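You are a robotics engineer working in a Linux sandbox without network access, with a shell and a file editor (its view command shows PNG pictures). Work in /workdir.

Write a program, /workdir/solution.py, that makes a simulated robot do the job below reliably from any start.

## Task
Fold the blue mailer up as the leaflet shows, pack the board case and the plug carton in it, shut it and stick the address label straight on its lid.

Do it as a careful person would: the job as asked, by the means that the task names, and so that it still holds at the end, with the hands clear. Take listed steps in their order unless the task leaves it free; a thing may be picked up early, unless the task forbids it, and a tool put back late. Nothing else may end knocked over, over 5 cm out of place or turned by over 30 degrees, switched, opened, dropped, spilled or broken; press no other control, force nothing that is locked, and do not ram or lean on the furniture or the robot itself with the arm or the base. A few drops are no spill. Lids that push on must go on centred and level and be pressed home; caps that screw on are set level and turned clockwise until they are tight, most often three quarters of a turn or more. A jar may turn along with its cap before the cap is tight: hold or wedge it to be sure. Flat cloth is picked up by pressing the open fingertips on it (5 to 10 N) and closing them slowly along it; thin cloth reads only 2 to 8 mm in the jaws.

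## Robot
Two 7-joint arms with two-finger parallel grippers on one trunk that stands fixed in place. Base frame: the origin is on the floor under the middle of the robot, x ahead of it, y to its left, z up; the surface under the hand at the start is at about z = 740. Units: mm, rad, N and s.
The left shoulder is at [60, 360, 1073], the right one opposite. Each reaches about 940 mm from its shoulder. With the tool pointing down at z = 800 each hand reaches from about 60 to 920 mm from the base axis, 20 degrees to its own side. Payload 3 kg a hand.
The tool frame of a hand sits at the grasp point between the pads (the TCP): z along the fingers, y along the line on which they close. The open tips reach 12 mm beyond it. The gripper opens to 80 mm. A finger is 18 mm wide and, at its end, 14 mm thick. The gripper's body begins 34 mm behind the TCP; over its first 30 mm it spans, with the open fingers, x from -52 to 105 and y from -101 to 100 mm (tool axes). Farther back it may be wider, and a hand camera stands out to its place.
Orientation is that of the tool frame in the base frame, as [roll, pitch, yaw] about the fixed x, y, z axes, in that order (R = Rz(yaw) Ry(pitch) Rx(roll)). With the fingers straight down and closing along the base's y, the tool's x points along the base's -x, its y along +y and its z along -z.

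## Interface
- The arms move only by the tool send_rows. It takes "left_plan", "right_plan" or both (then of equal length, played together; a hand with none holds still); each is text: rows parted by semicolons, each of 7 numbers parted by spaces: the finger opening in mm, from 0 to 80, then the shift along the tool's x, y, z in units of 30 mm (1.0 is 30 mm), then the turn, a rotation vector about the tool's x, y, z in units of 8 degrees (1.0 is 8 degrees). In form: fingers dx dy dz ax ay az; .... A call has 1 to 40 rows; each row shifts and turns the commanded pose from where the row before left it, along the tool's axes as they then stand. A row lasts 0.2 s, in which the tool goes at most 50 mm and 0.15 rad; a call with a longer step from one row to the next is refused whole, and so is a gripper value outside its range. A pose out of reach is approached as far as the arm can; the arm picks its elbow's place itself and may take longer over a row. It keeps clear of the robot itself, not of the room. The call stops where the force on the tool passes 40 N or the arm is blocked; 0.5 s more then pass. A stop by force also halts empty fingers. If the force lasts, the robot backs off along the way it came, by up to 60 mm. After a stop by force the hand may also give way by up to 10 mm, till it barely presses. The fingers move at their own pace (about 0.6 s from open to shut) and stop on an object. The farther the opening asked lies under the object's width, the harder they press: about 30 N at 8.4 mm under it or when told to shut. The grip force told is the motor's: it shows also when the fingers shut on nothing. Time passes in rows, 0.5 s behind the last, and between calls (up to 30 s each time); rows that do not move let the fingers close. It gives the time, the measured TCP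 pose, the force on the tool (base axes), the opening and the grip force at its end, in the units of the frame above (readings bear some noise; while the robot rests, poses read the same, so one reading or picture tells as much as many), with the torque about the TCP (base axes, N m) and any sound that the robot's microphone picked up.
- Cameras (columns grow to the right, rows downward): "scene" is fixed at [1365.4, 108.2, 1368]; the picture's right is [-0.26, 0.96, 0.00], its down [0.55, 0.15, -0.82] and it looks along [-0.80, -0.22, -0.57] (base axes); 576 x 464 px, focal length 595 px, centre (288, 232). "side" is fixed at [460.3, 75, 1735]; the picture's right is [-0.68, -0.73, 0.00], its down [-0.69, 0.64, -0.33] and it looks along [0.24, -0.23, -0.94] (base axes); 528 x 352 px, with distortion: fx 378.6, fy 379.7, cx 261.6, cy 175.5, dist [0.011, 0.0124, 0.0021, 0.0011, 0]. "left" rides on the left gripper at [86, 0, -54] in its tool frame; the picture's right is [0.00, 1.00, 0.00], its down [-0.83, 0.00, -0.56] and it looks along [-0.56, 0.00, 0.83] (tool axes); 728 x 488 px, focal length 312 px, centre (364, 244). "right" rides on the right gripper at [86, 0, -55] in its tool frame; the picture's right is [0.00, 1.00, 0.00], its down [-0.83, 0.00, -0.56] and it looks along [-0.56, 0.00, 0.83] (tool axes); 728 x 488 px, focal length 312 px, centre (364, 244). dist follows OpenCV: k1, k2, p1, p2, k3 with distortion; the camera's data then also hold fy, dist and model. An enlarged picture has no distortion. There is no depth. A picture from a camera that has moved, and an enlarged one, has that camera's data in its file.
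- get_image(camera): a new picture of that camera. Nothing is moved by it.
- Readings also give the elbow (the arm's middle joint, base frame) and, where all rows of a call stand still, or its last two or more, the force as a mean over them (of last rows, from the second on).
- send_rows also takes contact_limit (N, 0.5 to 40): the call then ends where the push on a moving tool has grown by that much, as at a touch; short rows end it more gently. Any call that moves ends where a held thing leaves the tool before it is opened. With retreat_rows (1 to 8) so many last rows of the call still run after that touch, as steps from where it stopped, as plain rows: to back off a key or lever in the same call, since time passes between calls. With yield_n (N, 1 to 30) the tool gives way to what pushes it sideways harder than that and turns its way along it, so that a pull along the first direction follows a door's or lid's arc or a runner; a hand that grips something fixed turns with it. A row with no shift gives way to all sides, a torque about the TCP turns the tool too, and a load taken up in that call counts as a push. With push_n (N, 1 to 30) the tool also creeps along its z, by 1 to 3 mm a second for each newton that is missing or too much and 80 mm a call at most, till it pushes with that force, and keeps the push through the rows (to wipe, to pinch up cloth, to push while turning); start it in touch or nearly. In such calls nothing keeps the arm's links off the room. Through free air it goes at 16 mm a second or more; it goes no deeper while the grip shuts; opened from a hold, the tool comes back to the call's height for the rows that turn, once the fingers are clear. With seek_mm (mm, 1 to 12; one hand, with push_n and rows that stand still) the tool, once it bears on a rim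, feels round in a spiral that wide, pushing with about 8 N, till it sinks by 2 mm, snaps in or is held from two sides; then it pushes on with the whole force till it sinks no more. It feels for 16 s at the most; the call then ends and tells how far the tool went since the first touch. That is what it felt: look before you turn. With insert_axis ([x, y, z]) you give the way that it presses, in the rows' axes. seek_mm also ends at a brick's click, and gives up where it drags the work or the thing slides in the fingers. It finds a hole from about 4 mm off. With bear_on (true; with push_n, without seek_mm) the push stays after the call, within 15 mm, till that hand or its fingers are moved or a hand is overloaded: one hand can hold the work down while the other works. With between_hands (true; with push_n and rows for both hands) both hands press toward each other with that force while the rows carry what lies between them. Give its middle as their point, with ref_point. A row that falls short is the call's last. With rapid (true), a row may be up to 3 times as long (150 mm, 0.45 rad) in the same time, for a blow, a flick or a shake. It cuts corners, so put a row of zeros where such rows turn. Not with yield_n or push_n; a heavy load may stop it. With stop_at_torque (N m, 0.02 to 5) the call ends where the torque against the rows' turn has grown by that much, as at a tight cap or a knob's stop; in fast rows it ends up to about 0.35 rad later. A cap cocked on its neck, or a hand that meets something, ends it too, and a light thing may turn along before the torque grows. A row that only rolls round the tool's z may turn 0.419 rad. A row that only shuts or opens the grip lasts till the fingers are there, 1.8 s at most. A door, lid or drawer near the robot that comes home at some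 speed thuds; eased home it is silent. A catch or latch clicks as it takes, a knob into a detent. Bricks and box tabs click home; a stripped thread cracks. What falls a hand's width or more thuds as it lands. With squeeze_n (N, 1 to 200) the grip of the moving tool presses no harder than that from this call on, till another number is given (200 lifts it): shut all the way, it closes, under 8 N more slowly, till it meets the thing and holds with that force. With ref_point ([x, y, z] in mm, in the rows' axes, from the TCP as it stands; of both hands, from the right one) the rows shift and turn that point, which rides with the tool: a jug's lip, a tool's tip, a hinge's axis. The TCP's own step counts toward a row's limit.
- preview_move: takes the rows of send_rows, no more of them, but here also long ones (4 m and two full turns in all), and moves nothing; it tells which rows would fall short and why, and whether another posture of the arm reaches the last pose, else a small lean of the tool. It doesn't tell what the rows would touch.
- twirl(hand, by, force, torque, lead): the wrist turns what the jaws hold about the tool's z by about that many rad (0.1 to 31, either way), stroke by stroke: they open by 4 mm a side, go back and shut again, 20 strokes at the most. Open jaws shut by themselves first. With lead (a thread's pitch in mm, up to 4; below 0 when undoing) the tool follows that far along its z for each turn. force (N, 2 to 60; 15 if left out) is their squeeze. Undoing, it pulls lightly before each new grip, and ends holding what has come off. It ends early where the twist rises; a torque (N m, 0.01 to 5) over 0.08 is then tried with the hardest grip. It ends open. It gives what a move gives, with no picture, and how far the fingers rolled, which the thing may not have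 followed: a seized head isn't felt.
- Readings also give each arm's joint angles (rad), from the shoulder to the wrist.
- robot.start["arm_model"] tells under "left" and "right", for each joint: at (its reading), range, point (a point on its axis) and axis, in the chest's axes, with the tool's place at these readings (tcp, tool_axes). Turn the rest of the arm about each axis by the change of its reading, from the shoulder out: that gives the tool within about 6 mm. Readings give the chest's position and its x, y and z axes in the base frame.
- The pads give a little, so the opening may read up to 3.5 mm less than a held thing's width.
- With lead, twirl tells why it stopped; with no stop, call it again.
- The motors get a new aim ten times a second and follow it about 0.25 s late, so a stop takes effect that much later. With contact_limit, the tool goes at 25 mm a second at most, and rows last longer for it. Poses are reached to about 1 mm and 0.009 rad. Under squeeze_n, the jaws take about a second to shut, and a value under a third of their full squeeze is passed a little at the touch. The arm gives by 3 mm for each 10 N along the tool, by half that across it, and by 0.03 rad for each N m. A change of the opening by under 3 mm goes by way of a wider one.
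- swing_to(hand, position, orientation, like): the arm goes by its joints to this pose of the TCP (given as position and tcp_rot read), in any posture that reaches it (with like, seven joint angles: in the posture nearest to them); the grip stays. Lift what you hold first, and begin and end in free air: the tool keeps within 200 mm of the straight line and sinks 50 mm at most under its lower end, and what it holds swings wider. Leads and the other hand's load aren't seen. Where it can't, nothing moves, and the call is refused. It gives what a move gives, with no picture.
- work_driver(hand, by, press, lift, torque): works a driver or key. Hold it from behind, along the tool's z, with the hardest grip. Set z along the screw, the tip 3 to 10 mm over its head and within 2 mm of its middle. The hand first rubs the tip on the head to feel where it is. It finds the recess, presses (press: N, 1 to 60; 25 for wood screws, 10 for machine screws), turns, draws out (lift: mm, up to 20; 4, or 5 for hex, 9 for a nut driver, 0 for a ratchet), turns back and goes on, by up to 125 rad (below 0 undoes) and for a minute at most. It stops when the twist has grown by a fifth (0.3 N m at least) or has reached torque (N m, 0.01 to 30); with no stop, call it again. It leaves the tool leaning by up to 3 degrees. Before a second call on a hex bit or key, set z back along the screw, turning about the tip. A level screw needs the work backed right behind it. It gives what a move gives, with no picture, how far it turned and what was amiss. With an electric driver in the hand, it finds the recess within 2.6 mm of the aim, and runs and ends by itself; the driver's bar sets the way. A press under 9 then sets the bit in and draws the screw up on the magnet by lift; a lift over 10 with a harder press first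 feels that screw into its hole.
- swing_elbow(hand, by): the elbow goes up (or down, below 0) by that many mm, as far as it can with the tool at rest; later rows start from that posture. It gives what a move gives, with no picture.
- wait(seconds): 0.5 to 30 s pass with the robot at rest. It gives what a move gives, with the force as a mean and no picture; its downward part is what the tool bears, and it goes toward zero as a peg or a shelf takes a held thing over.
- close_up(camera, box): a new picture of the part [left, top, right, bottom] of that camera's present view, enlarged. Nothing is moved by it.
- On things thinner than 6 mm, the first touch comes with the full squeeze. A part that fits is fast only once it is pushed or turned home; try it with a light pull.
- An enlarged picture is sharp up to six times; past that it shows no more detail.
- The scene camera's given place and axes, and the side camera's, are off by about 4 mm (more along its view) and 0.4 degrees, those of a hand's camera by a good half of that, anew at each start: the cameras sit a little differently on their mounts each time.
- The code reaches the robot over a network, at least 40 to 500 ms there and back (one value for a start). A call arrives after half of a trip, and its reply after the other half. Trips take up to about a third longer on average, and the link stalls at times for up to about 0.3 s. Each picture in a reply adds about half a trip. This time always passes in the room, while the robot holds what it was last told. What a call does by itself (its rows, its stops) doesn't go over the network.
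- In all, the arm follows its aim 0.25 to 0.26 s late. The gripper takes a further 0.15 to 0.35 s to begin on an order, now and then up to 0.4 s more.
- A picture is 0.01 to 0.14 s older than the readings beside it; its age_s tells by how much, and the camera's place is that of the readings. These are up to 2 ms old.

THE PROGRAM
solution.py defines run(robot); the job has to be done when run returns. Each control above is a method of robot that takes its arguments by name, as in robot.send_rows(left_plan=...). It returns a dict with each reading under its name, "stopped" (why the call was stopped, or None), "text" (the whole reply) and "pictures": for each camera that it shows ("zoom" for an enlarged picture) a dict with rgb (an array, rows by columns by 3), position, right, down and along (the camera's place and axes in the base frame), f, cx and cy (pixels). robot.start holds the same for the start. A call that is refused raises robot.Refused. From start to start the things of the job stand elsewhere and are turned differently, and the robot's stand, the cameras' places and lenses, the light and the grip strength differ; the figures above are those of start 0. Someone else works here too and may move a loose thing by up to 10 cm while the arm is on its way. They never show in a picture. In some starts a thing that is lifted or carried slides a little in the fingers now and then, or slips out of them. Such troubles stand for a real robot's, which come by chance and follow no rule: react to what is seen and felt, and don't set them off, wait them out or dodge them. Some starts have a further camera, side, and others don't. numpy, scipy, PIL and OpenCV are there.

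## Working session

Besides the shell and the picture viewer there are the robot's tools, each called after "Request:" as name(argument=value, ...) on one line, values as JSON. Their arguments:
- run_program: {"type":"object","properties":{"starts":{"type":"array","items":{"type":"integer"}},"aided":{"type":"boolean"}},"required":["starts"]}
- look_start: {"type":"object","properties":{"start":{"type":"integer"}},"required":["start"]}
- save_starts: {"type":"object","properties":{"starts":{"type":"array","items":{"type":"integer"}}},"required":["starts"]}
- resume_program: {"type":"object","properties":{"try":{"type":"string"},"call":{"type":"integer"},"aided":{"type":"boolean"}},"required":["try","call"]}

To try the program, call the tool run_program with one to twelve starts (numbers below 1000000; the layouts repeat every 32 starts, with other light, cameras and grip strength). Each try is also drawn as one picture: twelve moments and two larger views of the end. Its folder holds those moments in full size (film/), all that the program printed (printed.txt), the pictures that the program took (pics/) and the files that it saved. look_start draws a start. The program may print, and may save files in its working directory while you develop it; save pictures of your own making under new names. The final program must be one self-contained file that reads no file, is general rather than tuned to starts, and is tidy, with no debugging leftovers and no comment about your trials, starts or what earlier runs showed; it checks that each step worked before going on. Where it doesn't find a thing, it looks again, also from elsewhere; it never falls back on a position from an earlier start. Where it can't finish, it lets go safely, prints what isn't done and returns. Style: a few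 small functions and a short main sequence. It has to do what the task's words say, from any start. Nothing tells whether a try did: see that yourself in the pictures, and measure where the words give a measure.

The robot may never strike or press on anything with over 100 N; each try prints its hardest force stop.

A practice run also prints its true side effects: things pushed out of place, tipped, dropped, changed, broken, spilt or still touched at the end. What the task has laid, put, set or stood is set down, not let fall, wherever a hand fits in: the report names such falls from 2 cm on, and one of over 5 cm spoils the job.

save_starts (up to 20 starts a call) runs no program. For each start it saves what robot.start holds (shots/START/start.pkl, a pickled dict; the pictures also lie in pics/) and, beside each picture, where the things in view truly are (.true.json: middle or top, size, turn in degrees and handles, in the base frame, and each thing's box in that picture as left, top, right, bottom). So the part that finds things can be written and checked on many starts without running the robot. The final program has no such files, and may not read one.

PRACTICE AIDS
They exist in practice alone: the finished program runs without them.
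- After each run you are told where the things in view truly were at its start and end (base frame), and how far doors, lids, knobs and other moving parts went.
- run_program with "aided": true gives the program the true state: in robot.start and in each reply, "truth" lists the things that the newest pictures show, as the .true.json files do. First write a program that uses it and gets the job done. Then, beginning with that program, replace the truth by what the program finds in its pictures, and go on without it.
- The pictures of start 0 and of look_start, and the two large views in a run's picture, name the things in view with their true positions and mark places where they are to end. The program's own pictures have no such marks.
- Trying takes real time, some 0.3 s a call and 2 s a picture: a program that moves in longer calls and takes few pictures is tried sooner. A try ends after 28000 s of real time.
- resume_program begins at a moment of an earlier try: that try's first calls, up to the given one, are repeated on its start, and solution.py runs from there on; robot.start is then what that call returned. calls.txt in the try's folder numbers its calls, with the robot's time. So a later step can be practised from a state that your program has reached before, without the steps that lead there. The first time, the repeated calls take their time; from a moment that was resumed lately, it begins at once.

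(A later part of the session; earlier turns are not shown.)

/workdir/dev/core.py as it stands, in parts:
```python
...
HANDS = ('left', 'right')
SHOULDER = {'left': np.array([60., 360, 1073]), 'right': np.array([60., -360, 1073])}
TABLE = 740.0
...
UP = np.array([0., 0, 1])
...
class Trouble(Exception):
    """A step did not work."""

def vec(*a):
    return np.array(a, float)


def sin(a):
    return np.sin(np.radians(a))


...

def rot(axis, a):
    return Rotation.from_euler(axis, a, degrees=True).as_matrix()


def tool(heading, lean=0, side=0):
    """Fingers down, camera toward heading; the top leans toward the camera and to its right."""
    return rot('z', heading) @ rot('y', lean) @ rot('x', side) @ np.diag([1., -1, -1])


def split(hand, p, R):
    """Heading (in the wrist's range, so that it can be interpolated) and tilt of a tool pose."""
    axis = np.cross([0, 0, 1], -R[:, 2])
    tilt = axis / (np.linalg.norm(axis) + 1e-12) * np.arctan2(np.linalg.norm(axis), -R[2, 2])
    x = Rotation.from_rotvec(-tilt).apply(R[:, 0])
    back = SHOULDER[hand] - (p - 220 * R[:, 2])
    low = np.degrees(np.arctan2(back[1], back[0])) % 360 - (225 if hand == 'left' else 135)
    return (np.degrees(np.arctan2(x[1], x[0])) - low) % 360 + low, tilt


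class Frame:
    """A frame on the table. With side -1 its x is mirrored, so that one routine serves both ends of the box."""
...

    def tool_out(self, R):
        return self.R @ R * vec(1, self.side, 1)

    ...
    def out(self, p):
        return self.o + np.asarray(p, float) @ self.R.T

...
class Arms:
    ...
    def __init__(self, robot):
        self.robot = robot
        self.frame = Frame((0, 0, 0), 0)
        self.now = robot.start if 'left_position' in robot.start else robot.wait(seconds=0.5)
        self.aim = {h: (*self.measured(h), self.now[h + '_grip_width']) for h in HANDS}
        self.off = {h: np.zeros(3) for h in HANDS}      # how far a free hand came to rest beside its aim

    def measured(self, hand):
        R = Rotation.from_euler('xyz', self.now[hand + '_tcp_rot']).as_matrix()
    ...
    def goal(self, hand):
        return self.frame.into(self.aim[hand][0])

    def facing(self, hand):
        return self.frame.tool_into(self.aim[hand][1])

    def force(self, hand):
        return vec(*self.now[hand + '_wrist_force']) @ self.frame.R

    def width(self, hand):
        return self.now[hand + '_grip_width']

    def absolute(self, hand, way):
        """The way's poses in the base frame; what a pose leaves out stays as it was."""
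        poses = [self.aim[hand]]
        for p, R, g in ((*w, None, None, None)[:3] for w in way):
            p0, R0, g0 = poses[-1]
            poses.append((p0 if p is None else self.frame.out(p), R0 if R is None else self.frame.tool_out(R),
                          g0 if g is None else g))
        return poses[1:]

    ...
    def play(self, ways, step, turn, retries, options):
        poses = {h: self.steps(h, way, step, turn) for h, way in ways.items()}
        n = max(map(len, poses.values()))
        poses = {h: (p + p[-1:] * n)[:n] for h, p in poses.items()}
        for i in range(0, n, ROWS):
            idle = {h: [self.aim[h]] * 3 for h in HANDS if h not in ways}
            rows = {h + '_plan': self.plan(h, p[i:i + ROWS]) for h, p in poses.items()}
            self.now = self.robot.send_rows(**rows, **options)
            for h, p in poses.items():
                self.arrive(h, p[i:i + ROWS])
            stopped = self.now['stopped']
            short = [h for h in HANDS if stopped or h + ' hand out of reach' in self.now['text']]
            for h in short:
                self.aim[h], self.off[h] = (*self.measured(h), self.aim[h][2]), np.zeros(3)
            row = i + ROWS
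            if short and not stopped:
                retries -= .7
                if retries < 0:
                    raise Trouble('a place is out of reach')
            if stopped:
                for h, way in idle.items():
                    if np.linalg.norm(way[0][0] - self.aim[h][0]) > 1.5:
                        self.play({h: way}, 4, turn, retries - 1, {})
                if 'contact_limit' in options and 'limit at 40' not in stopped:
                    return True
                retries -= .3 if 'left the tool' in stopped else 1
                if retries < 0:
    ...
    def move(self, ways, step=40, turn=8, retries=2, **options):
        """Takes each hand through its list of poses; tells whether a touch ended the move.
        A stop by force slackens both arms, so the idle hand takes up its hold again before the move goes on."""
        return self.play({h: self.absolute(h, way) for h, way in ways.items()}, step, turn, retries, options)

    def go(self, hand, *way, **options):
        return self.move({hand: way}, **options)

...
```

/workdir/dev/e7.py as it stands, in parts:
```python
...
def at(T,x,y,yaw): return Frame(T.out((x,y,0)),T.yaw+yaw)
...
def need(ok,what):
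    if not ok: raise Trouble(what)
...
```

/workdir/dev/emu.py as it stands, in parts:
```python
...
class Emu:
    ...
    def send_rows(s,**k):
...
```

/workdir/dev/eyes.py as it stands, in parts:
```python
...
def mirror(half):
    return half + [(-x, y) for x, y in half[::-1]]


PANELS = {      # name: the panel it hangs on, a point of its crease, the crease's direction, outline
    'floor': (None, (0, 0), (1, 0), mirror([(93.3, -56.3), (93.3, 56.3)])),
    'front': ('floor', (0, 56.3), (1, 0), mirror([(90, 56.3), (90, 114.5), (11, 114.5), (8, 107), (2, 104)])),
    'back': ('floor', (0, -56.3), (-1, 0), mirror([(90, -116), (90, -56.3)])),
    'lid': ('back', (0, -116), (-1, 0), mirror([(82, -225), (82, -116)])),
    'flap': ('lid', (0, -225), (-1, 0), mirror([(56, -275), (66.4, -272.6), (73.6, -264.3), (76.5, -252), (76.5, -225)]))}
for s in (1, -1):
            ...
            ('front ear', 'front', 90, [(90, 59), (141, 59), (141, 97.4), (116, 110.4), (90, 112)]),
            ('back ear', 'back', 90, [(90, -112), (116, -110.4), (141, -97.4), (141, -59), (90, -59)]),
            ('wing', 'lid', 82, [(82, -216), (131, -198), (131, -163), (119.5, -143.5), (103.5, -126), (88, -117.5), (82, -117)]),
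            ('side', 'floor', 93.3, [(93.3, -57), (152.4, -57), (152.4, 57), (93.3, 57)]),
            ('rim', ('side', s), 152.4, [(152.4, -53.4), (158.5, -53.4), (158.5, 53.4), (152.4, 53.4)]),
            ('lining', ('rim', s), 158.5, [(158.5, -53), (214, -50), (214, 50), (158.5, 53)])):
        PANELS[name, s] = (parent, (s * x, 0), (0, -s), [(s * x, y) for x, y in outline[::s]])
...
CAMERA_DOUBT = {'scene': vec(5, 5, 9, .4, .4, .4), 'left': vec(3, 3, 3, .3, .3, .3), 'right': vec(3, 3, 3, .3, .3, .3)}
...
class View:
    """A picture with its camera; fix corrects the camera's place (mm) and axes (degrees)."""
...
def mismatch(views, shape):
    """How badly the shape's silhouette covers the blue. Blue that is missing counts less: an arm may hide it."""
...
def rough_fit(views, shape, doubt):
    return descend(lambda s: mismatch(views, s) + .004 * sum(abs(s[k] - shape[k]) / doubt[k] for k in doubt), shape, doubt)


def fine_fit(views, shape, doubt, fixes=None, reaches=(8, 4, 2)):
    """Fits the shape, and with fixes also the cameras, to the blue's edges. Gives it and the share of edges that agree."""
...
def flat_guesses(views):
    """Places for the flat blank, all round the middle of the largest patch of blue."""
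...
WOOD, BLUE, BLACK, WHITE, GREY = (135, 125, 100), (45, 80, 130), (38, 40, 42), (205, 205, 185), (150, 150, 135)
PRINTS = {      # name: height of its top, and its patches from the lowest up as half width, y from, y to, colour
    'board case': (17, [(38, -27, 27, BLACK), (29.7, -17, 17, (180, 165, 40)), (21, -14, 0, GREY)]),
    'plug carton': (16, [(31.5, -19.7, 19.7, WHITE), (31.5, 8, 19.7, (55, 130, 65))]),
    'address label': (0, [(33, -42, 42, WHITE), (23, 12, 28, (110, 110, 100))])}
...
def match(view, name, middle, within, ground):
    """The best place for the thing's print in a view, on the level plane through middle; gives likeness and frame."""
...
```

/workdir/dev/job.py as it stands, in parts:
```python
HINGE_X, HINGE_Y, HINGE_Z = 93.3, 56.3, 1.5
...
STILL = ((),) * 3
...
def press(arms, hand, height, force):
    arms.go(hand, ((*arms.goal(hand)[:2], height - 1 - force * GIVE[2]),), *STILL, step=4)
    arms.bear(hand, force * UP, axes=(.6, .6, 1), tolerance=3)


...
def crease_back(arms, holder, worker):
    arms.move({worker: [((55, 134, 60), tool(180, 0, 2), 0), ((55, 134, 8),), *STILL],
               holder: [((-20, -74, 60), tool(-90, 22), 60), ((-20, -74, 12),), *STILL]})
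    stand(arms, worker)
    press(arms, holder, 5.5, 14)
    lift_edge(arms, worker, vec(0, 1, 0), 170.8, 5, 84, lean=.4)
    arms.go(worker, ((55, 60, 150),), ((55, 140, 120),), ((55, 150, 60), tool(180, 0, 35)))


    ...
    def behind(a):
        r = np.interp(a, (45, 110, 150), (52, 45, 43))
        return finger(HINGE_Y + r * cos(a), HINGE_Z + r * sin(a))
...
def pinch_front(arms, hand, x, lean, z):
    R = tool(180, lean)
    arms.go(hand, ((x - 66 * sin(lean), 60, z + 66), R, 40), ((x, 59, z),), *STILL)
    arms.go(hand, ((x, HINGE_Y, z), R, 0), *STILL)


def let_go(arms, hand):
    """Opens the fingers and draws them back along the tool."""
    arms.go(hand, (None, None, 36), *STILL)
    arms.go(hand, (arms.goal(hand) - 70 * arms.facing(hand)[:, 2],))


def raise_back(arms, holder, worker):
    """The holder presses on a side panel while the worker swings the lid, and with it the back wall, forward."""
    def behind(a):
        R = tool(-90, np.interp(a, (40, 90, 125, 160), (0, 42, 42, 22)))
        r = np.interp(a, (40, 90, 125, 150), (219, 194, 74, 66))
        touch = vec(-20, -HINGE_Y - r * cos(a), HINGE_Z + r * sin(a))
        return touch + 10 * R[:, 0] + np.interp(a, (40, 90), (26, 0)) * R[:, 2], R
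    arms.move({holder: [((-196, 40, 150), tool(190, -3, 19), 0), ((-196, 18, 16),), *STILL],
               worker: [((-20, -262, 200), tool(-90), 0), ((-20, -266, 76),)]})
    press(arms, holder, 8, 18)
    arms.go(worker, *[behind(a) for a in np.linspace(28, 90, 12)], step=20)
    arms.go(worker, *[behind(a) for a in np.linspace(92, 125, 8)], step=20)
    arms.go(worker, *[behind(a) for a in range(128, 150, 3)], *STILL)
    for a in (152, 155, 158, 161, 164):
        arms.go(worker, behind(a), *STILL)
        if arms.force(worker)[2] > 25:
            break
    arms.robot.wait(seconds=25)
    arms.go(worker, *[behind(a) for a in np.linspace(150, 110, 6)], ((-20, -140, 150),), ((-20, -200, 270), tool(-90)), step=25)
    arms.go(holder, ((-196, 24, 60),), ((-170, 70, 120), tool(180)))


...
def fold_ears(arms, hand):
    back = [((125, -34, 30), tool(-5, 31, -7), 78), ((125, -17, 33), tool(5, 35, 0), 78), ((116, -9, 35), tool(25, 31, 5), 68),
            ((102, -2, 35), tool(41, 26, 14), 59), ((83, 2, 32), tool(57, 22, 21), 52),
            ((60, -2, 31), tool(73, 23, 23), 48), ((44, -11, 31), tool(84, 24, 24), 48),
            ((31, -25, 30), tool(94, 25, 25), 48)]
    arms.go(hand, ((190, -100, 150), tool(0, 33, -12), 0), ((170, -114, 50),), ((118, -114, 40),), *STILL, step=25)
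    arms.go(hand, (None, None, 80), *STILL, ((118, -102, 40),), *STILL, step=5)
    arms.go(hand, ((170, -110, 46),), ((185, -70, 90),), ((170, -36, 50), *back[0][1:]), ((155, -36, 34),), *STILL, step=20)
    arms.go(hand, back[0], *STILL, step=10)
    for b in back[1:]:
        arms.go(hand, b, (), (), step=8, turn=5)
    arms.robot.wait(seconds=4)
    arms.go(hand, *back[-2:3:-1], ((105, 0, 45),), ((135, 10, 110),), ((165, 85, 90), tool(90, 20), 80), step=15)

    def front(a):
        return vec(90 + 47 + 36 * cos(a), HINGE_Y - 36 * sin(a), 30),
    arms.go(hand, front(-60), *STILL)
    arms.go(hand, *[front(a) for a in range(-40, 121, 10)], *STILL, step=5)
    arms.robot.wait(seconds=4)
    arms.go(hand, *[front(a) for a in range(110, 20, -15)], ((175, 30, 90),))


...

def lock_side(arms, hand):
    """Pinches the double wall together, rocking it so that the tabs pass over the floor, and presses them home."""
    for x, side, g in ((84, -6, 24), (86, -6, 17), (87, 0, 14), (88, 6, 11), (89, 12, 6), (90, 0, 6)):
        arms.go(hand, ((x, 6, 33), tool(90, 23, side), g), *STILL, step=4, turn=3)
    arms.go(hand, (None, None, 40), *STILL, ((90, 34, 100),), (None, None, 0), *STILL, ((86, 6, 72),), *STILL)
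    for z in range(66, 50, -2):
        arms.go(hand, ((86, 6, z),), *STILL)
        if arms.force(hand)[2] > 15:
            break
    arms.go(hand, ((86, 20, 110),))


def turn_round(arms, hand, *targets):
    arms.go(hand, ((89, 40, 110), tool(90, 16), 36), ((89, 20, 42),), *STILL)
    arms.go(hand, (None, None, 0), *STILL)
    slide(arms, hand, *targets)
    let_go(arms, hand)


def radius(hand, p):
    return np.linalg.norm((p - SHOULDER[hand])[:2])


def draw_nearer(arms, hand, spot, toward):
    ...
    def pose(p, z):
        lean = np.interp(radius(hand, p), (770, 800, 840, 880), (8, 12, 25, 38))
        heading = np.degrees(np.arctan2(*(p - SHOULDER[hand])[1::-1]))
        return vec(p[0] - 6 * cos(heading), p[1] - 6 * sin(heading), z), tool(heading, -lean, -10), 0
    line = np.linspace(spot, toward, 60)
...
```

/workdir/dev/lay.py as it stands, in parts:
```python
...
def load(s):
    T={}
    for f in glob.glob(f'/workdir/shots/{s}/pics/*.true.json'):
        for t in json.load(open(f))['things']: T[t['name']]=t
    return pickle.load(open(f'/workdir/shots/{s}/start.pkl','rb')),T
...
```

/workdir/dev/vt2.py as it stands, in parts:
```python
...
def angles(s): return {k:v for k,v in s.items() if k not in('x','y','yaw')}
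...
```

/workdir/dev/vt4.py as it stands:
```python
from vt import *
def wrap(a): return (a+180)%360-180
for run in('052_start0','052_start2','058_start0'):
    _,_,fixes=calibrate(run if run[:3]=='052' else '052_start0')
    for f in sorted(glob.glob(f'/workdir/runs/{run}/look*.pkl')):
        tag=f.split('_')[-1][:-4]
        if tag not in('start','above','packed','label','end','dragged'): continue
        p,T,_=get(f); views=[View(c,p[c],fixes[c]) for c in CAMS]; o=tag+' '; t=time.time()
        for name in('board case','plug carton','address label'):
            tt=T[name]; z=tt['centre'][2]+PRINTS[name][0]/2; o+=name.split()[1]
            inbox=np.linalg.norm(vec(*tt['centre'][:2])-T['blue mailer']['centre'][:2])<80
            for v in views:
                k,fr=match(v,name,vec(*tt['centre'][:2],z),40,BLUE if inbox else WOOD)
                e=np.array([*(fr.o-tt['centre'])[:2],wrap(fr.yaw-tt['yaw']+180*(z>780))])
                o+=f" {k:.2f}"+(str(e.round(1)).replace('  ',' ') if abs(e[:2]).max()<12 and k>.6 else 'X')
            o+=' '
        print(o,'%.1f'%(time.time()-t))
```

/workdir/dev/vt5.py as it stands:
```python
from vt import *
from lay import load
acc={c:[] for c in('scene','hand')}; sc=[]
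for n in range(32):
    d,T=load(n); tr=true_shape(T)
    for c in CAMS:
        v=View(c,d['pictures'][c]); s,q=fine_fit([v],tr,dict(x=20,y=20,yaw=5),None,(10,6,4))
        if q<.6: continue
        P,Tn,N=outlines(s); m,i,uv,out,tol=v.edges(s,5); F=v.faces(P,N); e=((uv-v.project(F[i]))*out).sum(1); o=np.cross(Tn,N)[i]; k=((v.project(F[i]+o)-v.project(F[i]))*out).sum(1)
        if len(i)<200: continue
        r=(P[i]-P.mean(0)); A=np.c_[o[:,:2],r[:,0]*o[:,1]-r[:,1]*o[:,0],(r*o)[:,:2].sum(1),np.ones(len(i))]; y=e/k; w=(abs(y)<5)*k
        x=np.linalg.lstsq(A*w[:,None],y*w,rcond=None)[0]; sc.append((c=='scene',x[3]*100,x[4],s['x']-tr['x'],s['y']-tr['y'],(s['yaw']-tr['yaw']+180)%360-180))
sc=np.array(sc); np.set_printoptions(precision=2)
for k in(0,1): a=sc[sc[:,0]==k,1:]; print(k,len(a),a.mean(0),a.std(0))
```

```bash
cd /workdir/dev && python3 - <<'E'
s=open('eyes.py').read()
for a,b in(("mirror([(90, -116), (90, -56.3)])","mirror([(89.6, -117), (89.6, -56.3)])"),
("(0, -116), (-1, 0), mirror([(82, -225), (82, -116)])","(0, -117), (-1, 0), mirror([(81.6, -226), (81.6, -117)])"),
("(0, -225), (-1, 0), mirror([(56, -275), (66.4, -272.6), (73.6, -264.3), (76.5, -252), (76.5, -225)])","(0, -226), (-1, 0), mirror([(56, -276.4), (67, -273.7), (74.2, -265), (76.8, -253), (76.8, -226)])"),
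("[(90, -112), (116, -110.4), (141, -97.4), (141, -59), (90, -59)]","[(90, -113), (116, -111.4), (141.3, -98.2), (141.3, -60), (90, -60)]"),
("[(82, -216), (131, -198), (131, -163), (119.5, -143.5), (103.5, -126), (88, -117.5), (82, -117)]","[(82, -217.8), (131, -199.8), (131, -164), (119.5, -144.7), (103.5, -127.2), (88, -118.6), (82, -118)]"),
("[(93.3, -57), (152.4, -57), (152.4, 57), (93.3, 57)]","[(93.3, -57.5), (152.4, -57.5), (152.4, 57.5), (93.3, 57.5)]"),
("[(158.5, -53), (214, -50), (214, 50), (158.5, 53)]","[(158.5, -53.4), (214.5, -50.5), (214.5, 50.5), (158.5, 53.4)]")):
    assert a in s,a; s=s.replace(a,b)
open('eyes.py','w').write(s)
E
python3 vt5.py; python3 vt4.py | cut -c1-220 | grep -E 'start|above|label ' | head -12
```

```text
0 42 [ 0.15 -0.01 -0.38 -0.93 -0.14] [0.61 0.2  2.2  2.4  0.3 ]
1 31 [ 0.27 -0.18  2.39  3.71 -0.25] [0.49 0.19 6.21 4.16 0.35]
052_start0 [np.float64(618.53), np.float64(-42.74), np.float64(8.54)] [619.0, -42.0, 9.0] q 0.97 {'scene': [-2.4, -6.04, 6.06, 0.18, -0.06, -0.12], 'left': [-2.87, -1.45, -0.6, 0.35, 0.07, -0.21], 'right': [1.75, 0.29, -
start case 0.79[-3.5 -0.2 0.5] 0.74[-1. -0.5 0. ] 0.77[-0.4 0.7 0.2] carton 0.94[-2.6 -0.9 -0.5] 0.94[-0.5 -0.7 -1. ] 0.93[-0.9 -0.2 -0.8] label 0.86[ 0. -0.2 -0.5] 0.07X 0.83[ 0.2 0.7 -1. ]  2.0
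dragged case 0.76[-2.6 -0.2 0.2] 0.08X 0.88[ 0.4 -0.3 0.5] carton 0.94[-2.6 -0.9 -0.5] 0.52X 0.63[-0.2 -1.7 -0.5] label 0.86[ 0. -0.3 -0.5] 0.00X 0.00X  1.7
above case 0.79[-2.8 -0.3 0.2] 0.08X 0.92[0.2 0.7 0.2] carton 0.93[-2.6 -0.9 -0.5] 0.51X 0.80[ 0. -0.8 0.2] label 0.85[ 0.5 -0.2 0.5] 0.00X 0.00X  1.8
packed case 0.24X 0.00X 0.30X carton 0.93[-2.6 -0.9 -0.5] 0.52X 0.93[-1.6 -0.2 -0.8] label 0.84[-0.2 -0.3 -0.8] 0.00X 0.82[-0.4 0. -0.5]  1.7
dragged case 0.22X 0.00X 0.09X carton 0.89[-1.8 -0.5 -0.8] 0.48X 0.92[ 0.2 -0.3 -0.5] label 0.59X 0.00X 0.00X  1.5
above case 0.24X 0.00X 0.00X carton 0.90[-2.4 -0.5 -0.2] 0.48X 0.93[-1.  0.7 -0.2] label 0.72[ -0.3  1.7 -179.5] 0.00X 0.00X  1.5
packed case 0.25X 0.00X 0.27X carton 0.25X 0.03X 0.32X label 0.84[-0.2 -0.3 -0.8] 0.00X 0.80[-0.5 -0.2 -0.2]  1.8
052_start2 [np.float64(585.49), np.float64(-32.65), np.float64(18.53)] [586.0, -33.0, 19.0] q 0.96 {'scene': [-2.6, -3.99, 0.04, 0.02, -0.05, -0.05], 'left': [1.95, -2.39, 4.08, 0.38, 0.23, 0.04], 'right': [2.02, -1.44, 
start case 0.81[-3.1 -0.7 0.2] 0.70[-1. -0.7 -0.2] 0.72[-0.7 0.9 -0.2] carton 0.93[-3. -1.1 0.2] 0.96[-1.7 -0.5 0.2] 0.58X label 0.83[ 0.2 -0.5 -0.2] 0.00X 0.33X  2.2
dragged case 0.79[-2.8 0.3 -0.2] 0.04X 0.87[-0.4 0.5 -0.8] carton 0.93[-2.9 -1.1 0.2] 0.93[-3.1 0.3 0. ] 0.00X label 0.42X 0.00X 0.00X  1.6
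above case 0.82[-3. 0. 0.] 0.04X 0.87[-1.  1.9 0.2] carton 0.93[-3. -1.2 0.5] 0.93[-2.8 0.2 0.2] 0.55X label 0.42X 0.00X 0.00X  1.6
```

```bash
cd /workdir && for s in 12 0; do echo "== $s"; ./lg $s 'straddle|lock_side|raise_side|LOOK (ears|lock)' 190 052 | sed 's/q\[[^]]*\]//' | head -27; done
```

```text
== 12
LOOK ears B=84 F=90 T=1 ebl=87 ebr=-42 efl=93 efr=-10 wr=-2
#117 raise_side t269 L[-61.5 56.9 45.1] g3 f[0.6 1. -0.5] Or=2 M[582,1,759]/-83/9  
#118 raise_side t272 R[233.7 6.7 23.2] g0 f[0.2 0.5 0.3]  M[582,1,760]/-83/9  
#119 raise_side t274 fl[-3 0 -1] R[219.5 6.6 21.7] g0 f[3. 0.2 0. ]  M[582,2,759]/-83/9  
#120 raise_side t276 L[-57.2 57.4 36.4] g3 f[-3. -0.1 3. ] R[210.1 6.1 22.8] g0 f[3.6 -0.3 0. ]  Il=10 Ol=14 Tl=11 M[582,1,741]/-83/0  
#121 raise_side t279 fl[-2 1 4] R[170.7 5.9 64.6] g0 f[1.9 0.6 1.3]  Il=14 Ol=36 Tl=20 M[582,2,741]/-83/0  
#122 raise_side t283 fl[-2 1 4] R[107.9 6.7 82.5] g0 f[0.3 0.2 -0.2] Il=4 Ol=84 Tl=11 M[582,1,742]/-83/0 ebl=89  
#123 raise_side t286 fl[-1 1 4] R[100.4 3.2 76. ] g70 f[-0.2 -1.7 2.3] Il=12 Ol=89 Tl=48 M[582,2,741]/-83/0  
#124 raise_side t288 fl[-2 0 4] R[87.5 1.8 57.2] g70 f[1.1 0.7 1.1] Il=10 Tl=84 M[582,1,741]/-83/0 ebl=91  
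#125 straddle t290 fl[-2 0 4] R[89.1 4.3 46.7] g70 f[-0.2 -2.1 2.3] Il=18 Tl=96  
#126 straddle t292 fl[-1 0 5] R[78.7 5.5 47.6] g46 f[-0.2 0.1 1.5] B=86 Tl=98  
#127 straddle t294 fl[0 0 5] R[80.8 6.3 41.4] g37 f[-1.8 -0.5 2.4] Il=36  
#128 straddle t296 fl[0 1 5] R[83.6 5.9 36. ] g28 f[-1.5 -0.3 2.6] Il=52 M[582,0,741]/-83/0  
#129 lock_side t298 fl[0 -1 4] R[84.6 5.8 33.5] g24 f[-0.1 0.2 0. ] Il=59  
#130 raise_elbow<lock_side elbow right t299 [ 0.   0.9  0.5  1.6 -0.4  1.2 -2.6] -> [ 0.   0.9  0.5  1.6 -0.4  1.2 -2.6] 
#131 lock_side t301 fl[0 0 5] R[86. 5.7 33.7] g21 f[-2.7 1. 2.1] Il=72 Tl=90  
#132 raise_elbow<lock_side elbow right t302 [ 0.   0.9  0.5  1.6 -0.4  1.2 -2.6] -> [ 0.   0.9  0.5  1.6 -0.4  1.2 -2.6] 
#133 lock_side t304 fl[1 1 4] R[87.2 5.4 34.4] g17 f[-1.5 -0.7 2.1] Il=85 Tl=82 ebl=89 efl=89  
#134 raise_elbow<lock_side elbow right t306 [-0.   0.9  0.6  1.6 -0.3  1.2 -2.6] -> [ 0.2  0.8  0.3  1.6 -0.1  1.1 -2.8] 
#135 lock_side t308 fl[1 0 4] R[87.8 5.1 34.1] g14 f[-3.5 -0.2 2.3] Il=93 Tl=77  
#136 lock_side t310 fl[2 0 4] R[88.5 4.8 34.2] g13 f[-6.6 -0.7 3.8] Il=106 Tl=70 M[582,-1,742]/-83/0  
#137 lock_side t312 fl[3 1 4] R[90.2 5.1 34.6] g11 f[-1.5 -1.5 5.5] M[582,-1,741]/-83/0  
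#138 lock_side t317 fl[2 -1 4] R[85.4 7.2 73.5] g0 f[1.1 -0.5 0.1] Il=108 M[582,-1,742]/-83/0  
#139 lock_side t319 fl[1 -1 5] R[86.7 6. 67.7] g0 f[-0.3 -0.4 2. ] M[582,-1,741]/-83/0  
#140 lock_side t320 fl[1 0 4] R[86.6 6. 67.4] g0 f[1.4 -1.9 6.4]   
#141 lock_side t322 fl[1 0 4] R[86.7 6.1 67.3] g0 f[1.2 -5.5 12.5]   
#142 lock_side t323 fl[2 0 4] R[86.6 6.2 67.2] g0 f[1.5 -5.5 15.6] M[582,0,741]/-83/0  
== 0
LOOK ears B=84 F=90 T=1 ebl=87 ebr=-38 efl=92 efr=-9 wr=-2
#119 raise_side t268 L[-66.9 55.7 47. ] g3 f[0.2 -0.5 -0.1] Or=2 M[651,4,760]/-87/9  
#120 raise_side t271 R[234.8 6.4 22.3] g0 f[0.5 -0.3 -0.1]    
#121 raise_side t273 R[218.8 6. 21.4] g0 f[0.2 -0.8 0.6]    
#122 raise_side t275 L[-61.5 56. 38. ] g3 f[-5.2 -1.6 8.8] R[210.4 5.6 22.9] g0 f[1.4 0.4 0.2]  Il=9 Ol=15 Tl=10 M[651,3,742]/-87/0  
#123 raise_side t279 fl[-6 -2 8] R[171.6 5.8 64.3] g0 f[1.3 -0.6 1.7]  Il=14 Ol=31 Tl=26 M[652,3,741]/-87/0  
#124 raise_side t283 fl[-4 -1 7] R[107.9 5.3 82.3] g0 f[0.5 -0.3 -0.1] Il=4 Ol=82 Tl=16 M[652,3,742]/-87/0  
#125 raise_side t285 fl[-3 0 5] R[99.7 2.6 76.4] g70 f[-0.4 -0.4 2.8] Il=12 Ol=89 Tl=49 M[652,3,741]/-87/0 ebl=89  
#126 raise_side t288 fl[-3 0 6] R[86.2 1.4 56.6] g70 f[-1.1 -0.7 2.9] Il=10 Tl=85  
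#127 straddle t289 fl[-4 -1 6] R[88.5 6.1 47.4] g70 f[-1.1 -1.7 2.4] Il=20 Tl=93  
#128 straddle t291 fl[-2 0 7] R[79.1 6.3 47.1] g46 f[-0.1 0.8 2.7] B=86 Tl=98 M[652,1,741]/-87/0 efl=89  
#129 straddle t293 fl[-2 0 8] R[81. 5.2 39. ] g37 f[-1.2 -0.8 0.9] Il=39  
#130 straddle t295 fl[-1 0 7] R[84.8 4.9 34.6] g28 f[-3.1 1.7 0.3] Il=54 M[651,1,741]/-87/0  
#131 lock_side t297 fl[-1 0 7] R[85.9 5.8 33.3] g25 f[-0.8 1. -0.4] Il=64 Tl=95 M[652,0,741]/-87/0  
#132 lock_side t299 fl[0 0 6] R[86.9 5. 34. ] g19 f[-1.7 -0.7 3.8] Il=80 Tl=84  
#133 lock_side t301 fl[0 0 7] R[88.6 5.1 34.3] g16 f[-0.8 -1.8 4.9] Il=90 Tl=79  
#134 lock_side t303 fl[0 0 6] R[88.5 4.9 34.1] g14 f[-3.3 -1.7 2.8] Il=96 Tl=75  
#135 lock_side t305 fl[1 1 6] R[89.1 4.7 34.3] g12 f[-4.9 -1.8 4.8] Il=111 Tl=69 M[652,0,742]/-87/0  
#136 lock_side t307 fl[1 1 5] R[91.3 4.4 33.6] g9 f[-2.8 -1.6 1.6] Il=100 Tl=80 M[652,0,741]/-87/0  heard: click, click | 
#137 lock_side t312 fl[2 0 6] R[90.5 5.3 72.6] g0 f[-0.6 -0.8 -0.3] M[652,0,742]/-87/0  
#138 lock_side t314 fl[1 0 6] R[89.4 4.8 66.8] g0 f[-0.2 -0.5 2.1] Il=98 M[652,0,741]/-87/0  
#139 lock_side t315 fl[1 0 6] R[89.3 4.9 66.7] g0 f[0.9 -1.6 4.1]   
#140 lock_side t317 fl[0 1 5] R[88.4 5.1 66.2] g0 f[0.9 -2.7 9.1]   
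#141 lock_side t318 fl[2 1 5] R[88.1 5.2 65.7] g0 f[3.2 -4.7 12.4] Il=94 Tl=85  
#142 lock_side t320 fl[1 1 6] R[87.9 5.3 65.5] g0 f[4.2 -7.3 13.4] Tl=87  
#143 lock_side t322 fl[2 2 6] R[87.8 5.6 65.2] g0 f[3.4 -7.4 19.9] Il=90 Tl=90 M[652,0,741]/-86/0  
#144 lock_side t323 fl[1 0 6] R[88. 18.5 109.8] g0 f[0.1 -0.1 -0.7] M[652,0,742]/-87/0  
```

```bash
cd /workdir/dev && cp job.py job_v2.py && cat >> eyes.py <<'E'


class Eyes:
    """The three cameras, and what is known of the mailer's place and crease angles."""

    def __init__(self, robot):
        self.robot, self.shape = robot, {}
        self.fixes = {camera: np.zeros(6) for camera in CAMERA_DOUBT}

    def look(self):
        return [View(c, self.robot.get_image(camera=c)['pictures'][c], fix) for c, fix in self.fixes.items()]

    def find_blank(self, views):
        """Finds the flat blank, and sets the cameras right by its outline."""
        guesses, doubt = flat_guesses(views), dict(x=8, y=8, yaw=3)
        if not guesses:
            return False
        guess = rough_fit(views, min(guesses, key=lambda s: mismatch(views, s)), doubt)
        shape, agreement = fine_fit(views, guess, doubt, self.fixes, (14, 8, 4, 2))
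        self.shape = {**dict.fromkeys(PANELS, 0.), **shape}
        return agreement > .7

    def find_mailer(self, views, expected):
        """Finds the mailer where it is expected, else anywhere near. The creases named may have any angle."""
        shape = {**self.shape, **expected}
        doubt = {'front': 3, 'back': 3, 'lid': 2, 'flap': 3, **dict.fromkeys(expected, 10), 'x': 5, 'y': 5, 'yaw': 2}
        fits = [fine_fit(views, rough_fit(views, shape, doubt), doubt)]
        if fits[0][1] < .6:
            shifts = itertools.product(range(-120, 121, 20), range(-120, 121, 20), (-20, 0, 20))
            moved = min(({**shape, 'x': shape['x'] + x, 'y': shape['y'] + y, 'yaw': shape['yaw'] + a} for x, y, a in shifts),
                        key=lambda s: mismatch(views, s))
            fits.append(fine_fit(views, rough_fit(views, moved, doubt), doubt))
        best, agreement = max(fits, key=lambda fit: fit[1])
        self.shape = best if agreement > .4 else shape
        return agreement > .4

    def box(self, side=1):
        return Frame((self.shape['x'], self.shape['y'], TABLE), self.shape['yaw'], side)

    def find(self, views, name, near, within, ground=WOOD):
        """The frame of a printed thing that lies at the height of near, or None."""
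        likeness, frame = max((match(v, name, near + PRINTS[name][0] * UP, within, ground) for v in views), key=lambda m: m[0])
        return frame if likeness > .72 else None
E
python3 - <<'E'
s=open('core.py').read()
s=s.replace("""        self.off = {h: np.zeros(3) for h in HANDS}      # how far a free hand came to rest beside its aim
""","""        self.off = {h: np.zeros(3) for h in HANDS}      # how far a free hand came to rest beside its aim
        self.clicks = 0
""")
s=s.replace("""            self.now = self.robot.send_rows(**rows, **options)
""","""            self.now = self.robot.send_rows(**rows, **options)
            self.clicks += str(self.now.get('heard')).count('click')
""")
s=s.replace("""    def absolute(self""","""    def grips(self, hand, thickness):
        return abs(self.width(hand) - thickness) < 1.5 + .2 * thickness

    def absolute(self""")
s=s.replace('''def vec(*a):''','''def need(condition, trouble):
    if not condition:
        raise Trouble(trouble)


def vec(*a):''')
s=s.replace('''def rot(axis, a):''','''def wrap(a, period=360):
    return (a + period / 2) % period - period / 2


def bearing(v):
    return np.degrees(np.arctan2(v[1], v[0]))


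def rot(axis, a):''')
s=s.replace('''    back = SHOULDER[hand] - (p - 220 * R[:, 2])
    low = np.degrees(np.arctan2(back[1], back[0])) % 360 - (225 if hand == 'left' else 135)
    return (np.degrees(np.arctan2(x[1], x[0])) - low) % 360 + low, tilt''','''    low = bearing(SHOULDER[hand] - p + 220 * R[:, 2]) % 360 - (225 if hand == 'left' else 135)
    return (bearing(x) - low) % 360 + low, tilt''')
s=s.replace('''    def tool_out(self, R):''','''    def at(self, x, y, yaw):
        return Frame(self.out((x, y, 0)), self.yaw + yaw)

    def near(self, other, distance, angle):
        return np.linalg.norm(self.o - other.o) < distance and abs(wrap(self.yaw - other.yaw)) < angle

    def tool_out(self, R):''')
s=s.replace('''                retries -= .7
                if retries < 0:
                    raise Trouble('a place is out of reach')''','''                retries -= .7
                need(retries >= 0, 'a place is out of reach')''')
s=s.replace('''                if retries < 0:
                    raise Trouble('an arm is held up: ' + stopped)''','''                need(retries >= 0, 'an arm is held up: ' + stopped)''')
open('core.py','w').write(s)
E
grep -n "heard" ../runs/052_start0/calls.txt | head -3; python3 - <<'E'
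import pickle
d=pickle.load(open('/workdir/shots/0/start.pkl','rb')); print(list(d))
E
```

```text
['stopped', 'text', 'time', 'left_position', 'left_tcp_rot', 'left_wrist_force', 'left_moment', 'left_grip_width', 'left_finger_force', 'left_joint angles', 'left_elbow', 'right_position', 'right_tcp_rot', 'right_wrist_force', 'right_moment', 'right_grip_width', 'right_finger_force', 'right_joint angles', 'right_elbow', 'chest position', 'chest axes', 'pictures', 'arm_model']
```

```bash
cd /workdir/dev && sed -i "s/str(self.now.get('heard')).count('click')/self.now['text'].count('click')/" core.py && python3 - <<'E'
s=open('job.py').read()
def sub(a,b):
    global s
    assert a in s,a; s=s.replace(a,b)
sub("""    arms.move({worker: [((55, 134, 60), tool(180, 0, 2), 0), ((55, 134, 8),), *STILL],
               holder: [((-20, -74, 60), tool(-90, 22), 60), ((-20, -74, 12),), *STILL]})
""","""    arms.move({worker: [((55, 134, 8),), *STILL], holder: [((-20, -74, 12),), *STILL]})
""")
sub("""    arms.go(hand, ((x - 66 * sin(lean), 60, z + 66), R, 40), ((x, 59, z),), *STILL)
    arms.go(hand, ((x, HINGE_Y, z), R, 0), *STILL)
""","""    arms.go(hand, ((x - 66 * sin(lean), 68, z + 66), R, 46), ((x, 66, z),), *STILL)
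    arms.go(hand, ((x, HINGE_Y, z), R, 0), *STILL)
    need(arms.grips(hand, 3.5), 'the front wall is not between the fingers')
""")
sub('''def let_go(arms, hand):
    """Opens the fingers and draws them back along the tool."""
    arms.go(hand, (None, None, 36), *STILL)
    arms.go(hand, (arms.goal(hand) - 70 * arms.facing(hand)[:, 2],))
''','''def let_go(arms, hand, aside=(0, 11, 0)):
    """Opens the fingers, takes the palm aside from the lid, and draws back along the tool."""
    arms.go(hand, (None, None, 46), *STILL)
    arms.go(hand, (arms.goal(hand) + aside,), (arms.goal(hand) + aside - 70 * arms.facing(hand)[:, 2],))
''')
sub("def raise_back(arms, holder, worker):","def raise_back(arms, holder, worker, start):")
sub("""               worker: [((-20, -262, 200), tool(-90), 0), ((-20, -266, 76),)]})
    press(arms, holder, 8, 18)
    arms.go(worker, *[behind(a) for a in np.linspace(28, 90, 12)], step=20)
""","""               worker: [((-20, -266, 200), tool(-90), 0), (behind(start - 8)[0] - (0, 8, 0), behind(start - 8)[1])]})
    press(arms, holder, 8, 18)
    arms.go(worker, *[behind(a) for a in np.linspace(start - 3, 90, 12)], step=20)
""")
sub("""((175, 30, 90),))""","""((175, 30, 90),), ((185, 40, 130), tool(50, 10)), *STILL)""")
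a=s.index('def lock_side'); b=s.index('def radius')
s=s[:a]+'''def lock_side(arms, hand):
    """Pinches the double wall together, rocking it so that the tabs pass over the floor, and presses them home."""
    arms.clicks = 0
    for x, side, g in ((84, -6, 24), (86, -6, 17), (87, 0, 14), (88, 6, 11), (89, 12, 6), (90, 0, 6),
                       (90, 0, 0), (91, -5, 0), (90, 10, 0), (91, 0, 0)):
        if g or arms.clicks < 2:
            arms.go(hand, ((x, 6, 33), tool(90, 23, side), g), *STILL, step=4, turn=3)
    arms.go(hand, (None, None, 40), *STILL, ((90, 34, 100),), (None, None, 0), *STILL, ((86, 6, 72),), *STILL)
    for z in range(66, 50, -2):
        arms.go(hand, ((86, 6, z),), *STILL)
        if arms.force(hand)[2] > 15:
            break
    arms.go(hand, ((86, 20, 110),), ((170, 50, 150), tool(60, 20), 60), *STILL)


def pinch_side(arms, hand):
    arms.go(hand, ((89, 40, 110), tool(90, 16), 40), ((89, 20, 42),), *STILL)
    arms.go(hand, (None, None, 0), *STILL)
    need(arms.grips(hand, 10), 'the side wall is not between the fingers')


'''+s[b:]
sub("""        heading = np.degrees(np.arctan2(*(p - SHOULDER[hand])[1::-1]))
""","""        heading = bearing(p - SHOULDER[hand])
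""")
open('job.py','w').write(s)
E
grep -n "behind(a)" job.py | head -3; cd ..; ./lg 0 'raise_back|draw_nearer|put_in' 170 052 | sed 's/q\[[^]]*\]//' | head -42
```

```text
65:    def behind(a):
72:    arms.go(worker, *[behind(a) for a in range(50, 96, 5)], (), behind(70), behind(44), step=6)
75:    arms.go(worker, *[behind(a) for a in range(50, 156, 5)], *STILL, step=6)
#55 raise_back t116 L[-196.8 22.7 17.5] g0 f[-0.7 0.3 -0.4] R[-20.7 -264.6 76.6] g0 f[-0.6 0.3 -0.6]   
#56 press<raise_back t118 L[-195.5 20.2 7.1] g0 f[-2.8 0.9 5.9]   
#60 raise_back t127 fl[-2 1 19] R[-19.5 -64.9 189.6] g0 f[-0.6 -0.5 1. ] B=84 L=8  
#61 raise_back t130 fl[-1 1 18] R[-20.3 -21.1 53.4] g0 f[0.2 -1.5 3.2] B=127 L=3  
#62 raise_back t133 fl[-1 1 17] R[-20.2 -8.8 37.7] g0 f[-1.9 0.2 15.2] B=144 L=7 M[621,-43,741]/8/0 ebr=-14  
#63 raise_back t134 fl[-1 1 17] R[-20.4 -6.8 35.2] g0 f[-0.5 1. 16.3] B=147 ebl=-24 ebr=-24  
#64 raise_back t136 fl[-1 1 17] R[-20.3 -5.5 33. ] g0 f[-2.8 0.2 17. ] B=150 L=5 ebl=-31 ebr=-31  
#65 raise_back t138 fl[-1 1 17] R[-20.5 -4.6 31.2] g0 f[-3.9 0.8 19.3] B=152 L=1 ebl=-40 ebr=-40  
#66 raise_back t139 fl[-1 0 17] R[-20.3 -2.5 26.6] g0 f[-6.4 -0.2 19.4] B=157 F=72 L=-1 ebl=-56 ebr=-56  
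#67 raise_back t141 fl[0 1 17] R[-20.2 -1.5 23.8] g0 f[-3. 0.9 19.5] B=160 F=67 L=-4 ebl=-69 ebr=-68  
#68 raise_back wait  
#69 raise_back t171 fl[-2 1 18] R[-18.8 -201.5 272.1] g0 f[-0.4 0.4 0.7] B=98 F=69 L=0 M[621,-42,742]/8/0 ebr=-38  
#70 raise_back t173 L[-169.4 73.7 123.3] g0 f[0.4 -0.1 0.2]   
#242 draw_nearer t518 R[841.5 -253.8 110.3] g0 f[-0.2 -0.2 -0.5]   
#243 draw_nearer t521 R[900.5 -264. 30.1] g0 f[-0.4 0.8 -0.2]   
#244 draw_nearer t523 R[902.7 -264.5 23.6] g0 f[-2.2 -2. 6.4] C[911,-261,748]/-81/0  
#245 draw_nearer t524 R[902.7 -264.5 23.6] g0 f[-3.2 -2.4 5.3]   
#246 draw_nearer t526 R[868.7 -254.1 22.1] g0 f[2.7 -0.5 4.5] C[876,-251,748]/-80/0  
#247 bear<draw_nearer t528 R[868.7 -254.1 22.1] g0 f[1.9 -0.1 3.8]   
#248 bear<draw_nearer t529 R[868.7 -254.1 22.1] g0 f[0.1 -1.1 6.6]   
#249 draw_nearer t531 R[832.9 -245.4 21. ] g0 f[0.8 -0.8 3.4] C[840,-242,748]/-79/0  
#250 bear<draw_nearer t532 R[832.9 -245.4 21. ] g0 f[0.7 -0.2 5.1]   
#251 draw_nearer t535 R[798.1 -235.8 20.5] g0 f[2.2 -0.6 1.8] C[805,-231,748]/-75/0  
#252 bear<draw_nearer t536 R[798. -235.8 20.5] g0 f[-1.5 -1.3 6.6]   
#253 draw_nearer t537 R[798. -234.6 109.5] g0 f[-0.3 0.3 0.5]   
#269 put_in t563 R[-30.8 8.1 105.5] g54 f[-0. -0.5 -0.3] C[474,-30,846]/0/0  
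#270 put_in t565 R[-29.7 4.9 80.5] g54 f[0.4 -0.5 -0.9] C[477,-29,821]/0/0  
#271 put_in t567 R[-29.5 5.8 25. ] g54 f[-0.2 -0.6 -0.1] C[476,-29,766]/0/0  
#272 put_in t569 R[-29.8 5.6 21.8] g54 f[0.7 0.2 -0.3] C[476,-29,763]/0/0  
#273 put_in t570 R[-29.6 5.6 19.2] g54 f[0.6 0.4 -0.3] C[476,-28,760]/0/0  
#274 put_in t572 R[-29.6 5.7 18.2] g54 f[-0.4 -1.2 -0.2] C[476,-28,759]/0/0  
#275 put_in t574 R[-29.3 5.5 17.1] g54 f[-1.2 0. -0.6] C[476,-28,758]/0/0  
#276 put_in t575 R[-30.5 5. 16.4] g54 f[-0.3 1.3 5.5] C[477,-29,757]/0/1  
#277 put_in t577 R[-30.7 5.1 16.3] g64 f[0.5 0.9 -0.5] M[477,-1,741]/90/0 C[477,-32,751]/0/0  
#278 put_in t580 R[-256.3 10.5 129.7] g64 f[-0.6 -0.8 0.2]    
#284 draw_nearer t589 R[789.6 -170.1 110.5] g0 f[-0.8 -0.1 0.8]   
#285 draw_nearer t591 R[833.8 -147.8 31.7] g0 f[-0.4 -0.3 -0.2]   
#286 draw_nearer t593 R[832.3 -146.2 22.5] g0 f[0. 0.1 0.6]   
#287 draw_nearer t595 R[832.3 -146.2 22.5] g0 f[0.1 0.5 0.3]   
#288 bear<draw_nearer t596 R[832.2 -146.4 20.6] g0 f[-0.2 0.1 0.4]   
#289 bear<draw_nearer t597 R[832.8 -145.6 20.6] g0 f[-1.6 -2.1 3.3] C[838,-142,748]/3/0  
#290 bear<draw_nearer t599 R[832.8 -145.7 20.4] g0 f[-1.8 -1.4 5.4]   
```

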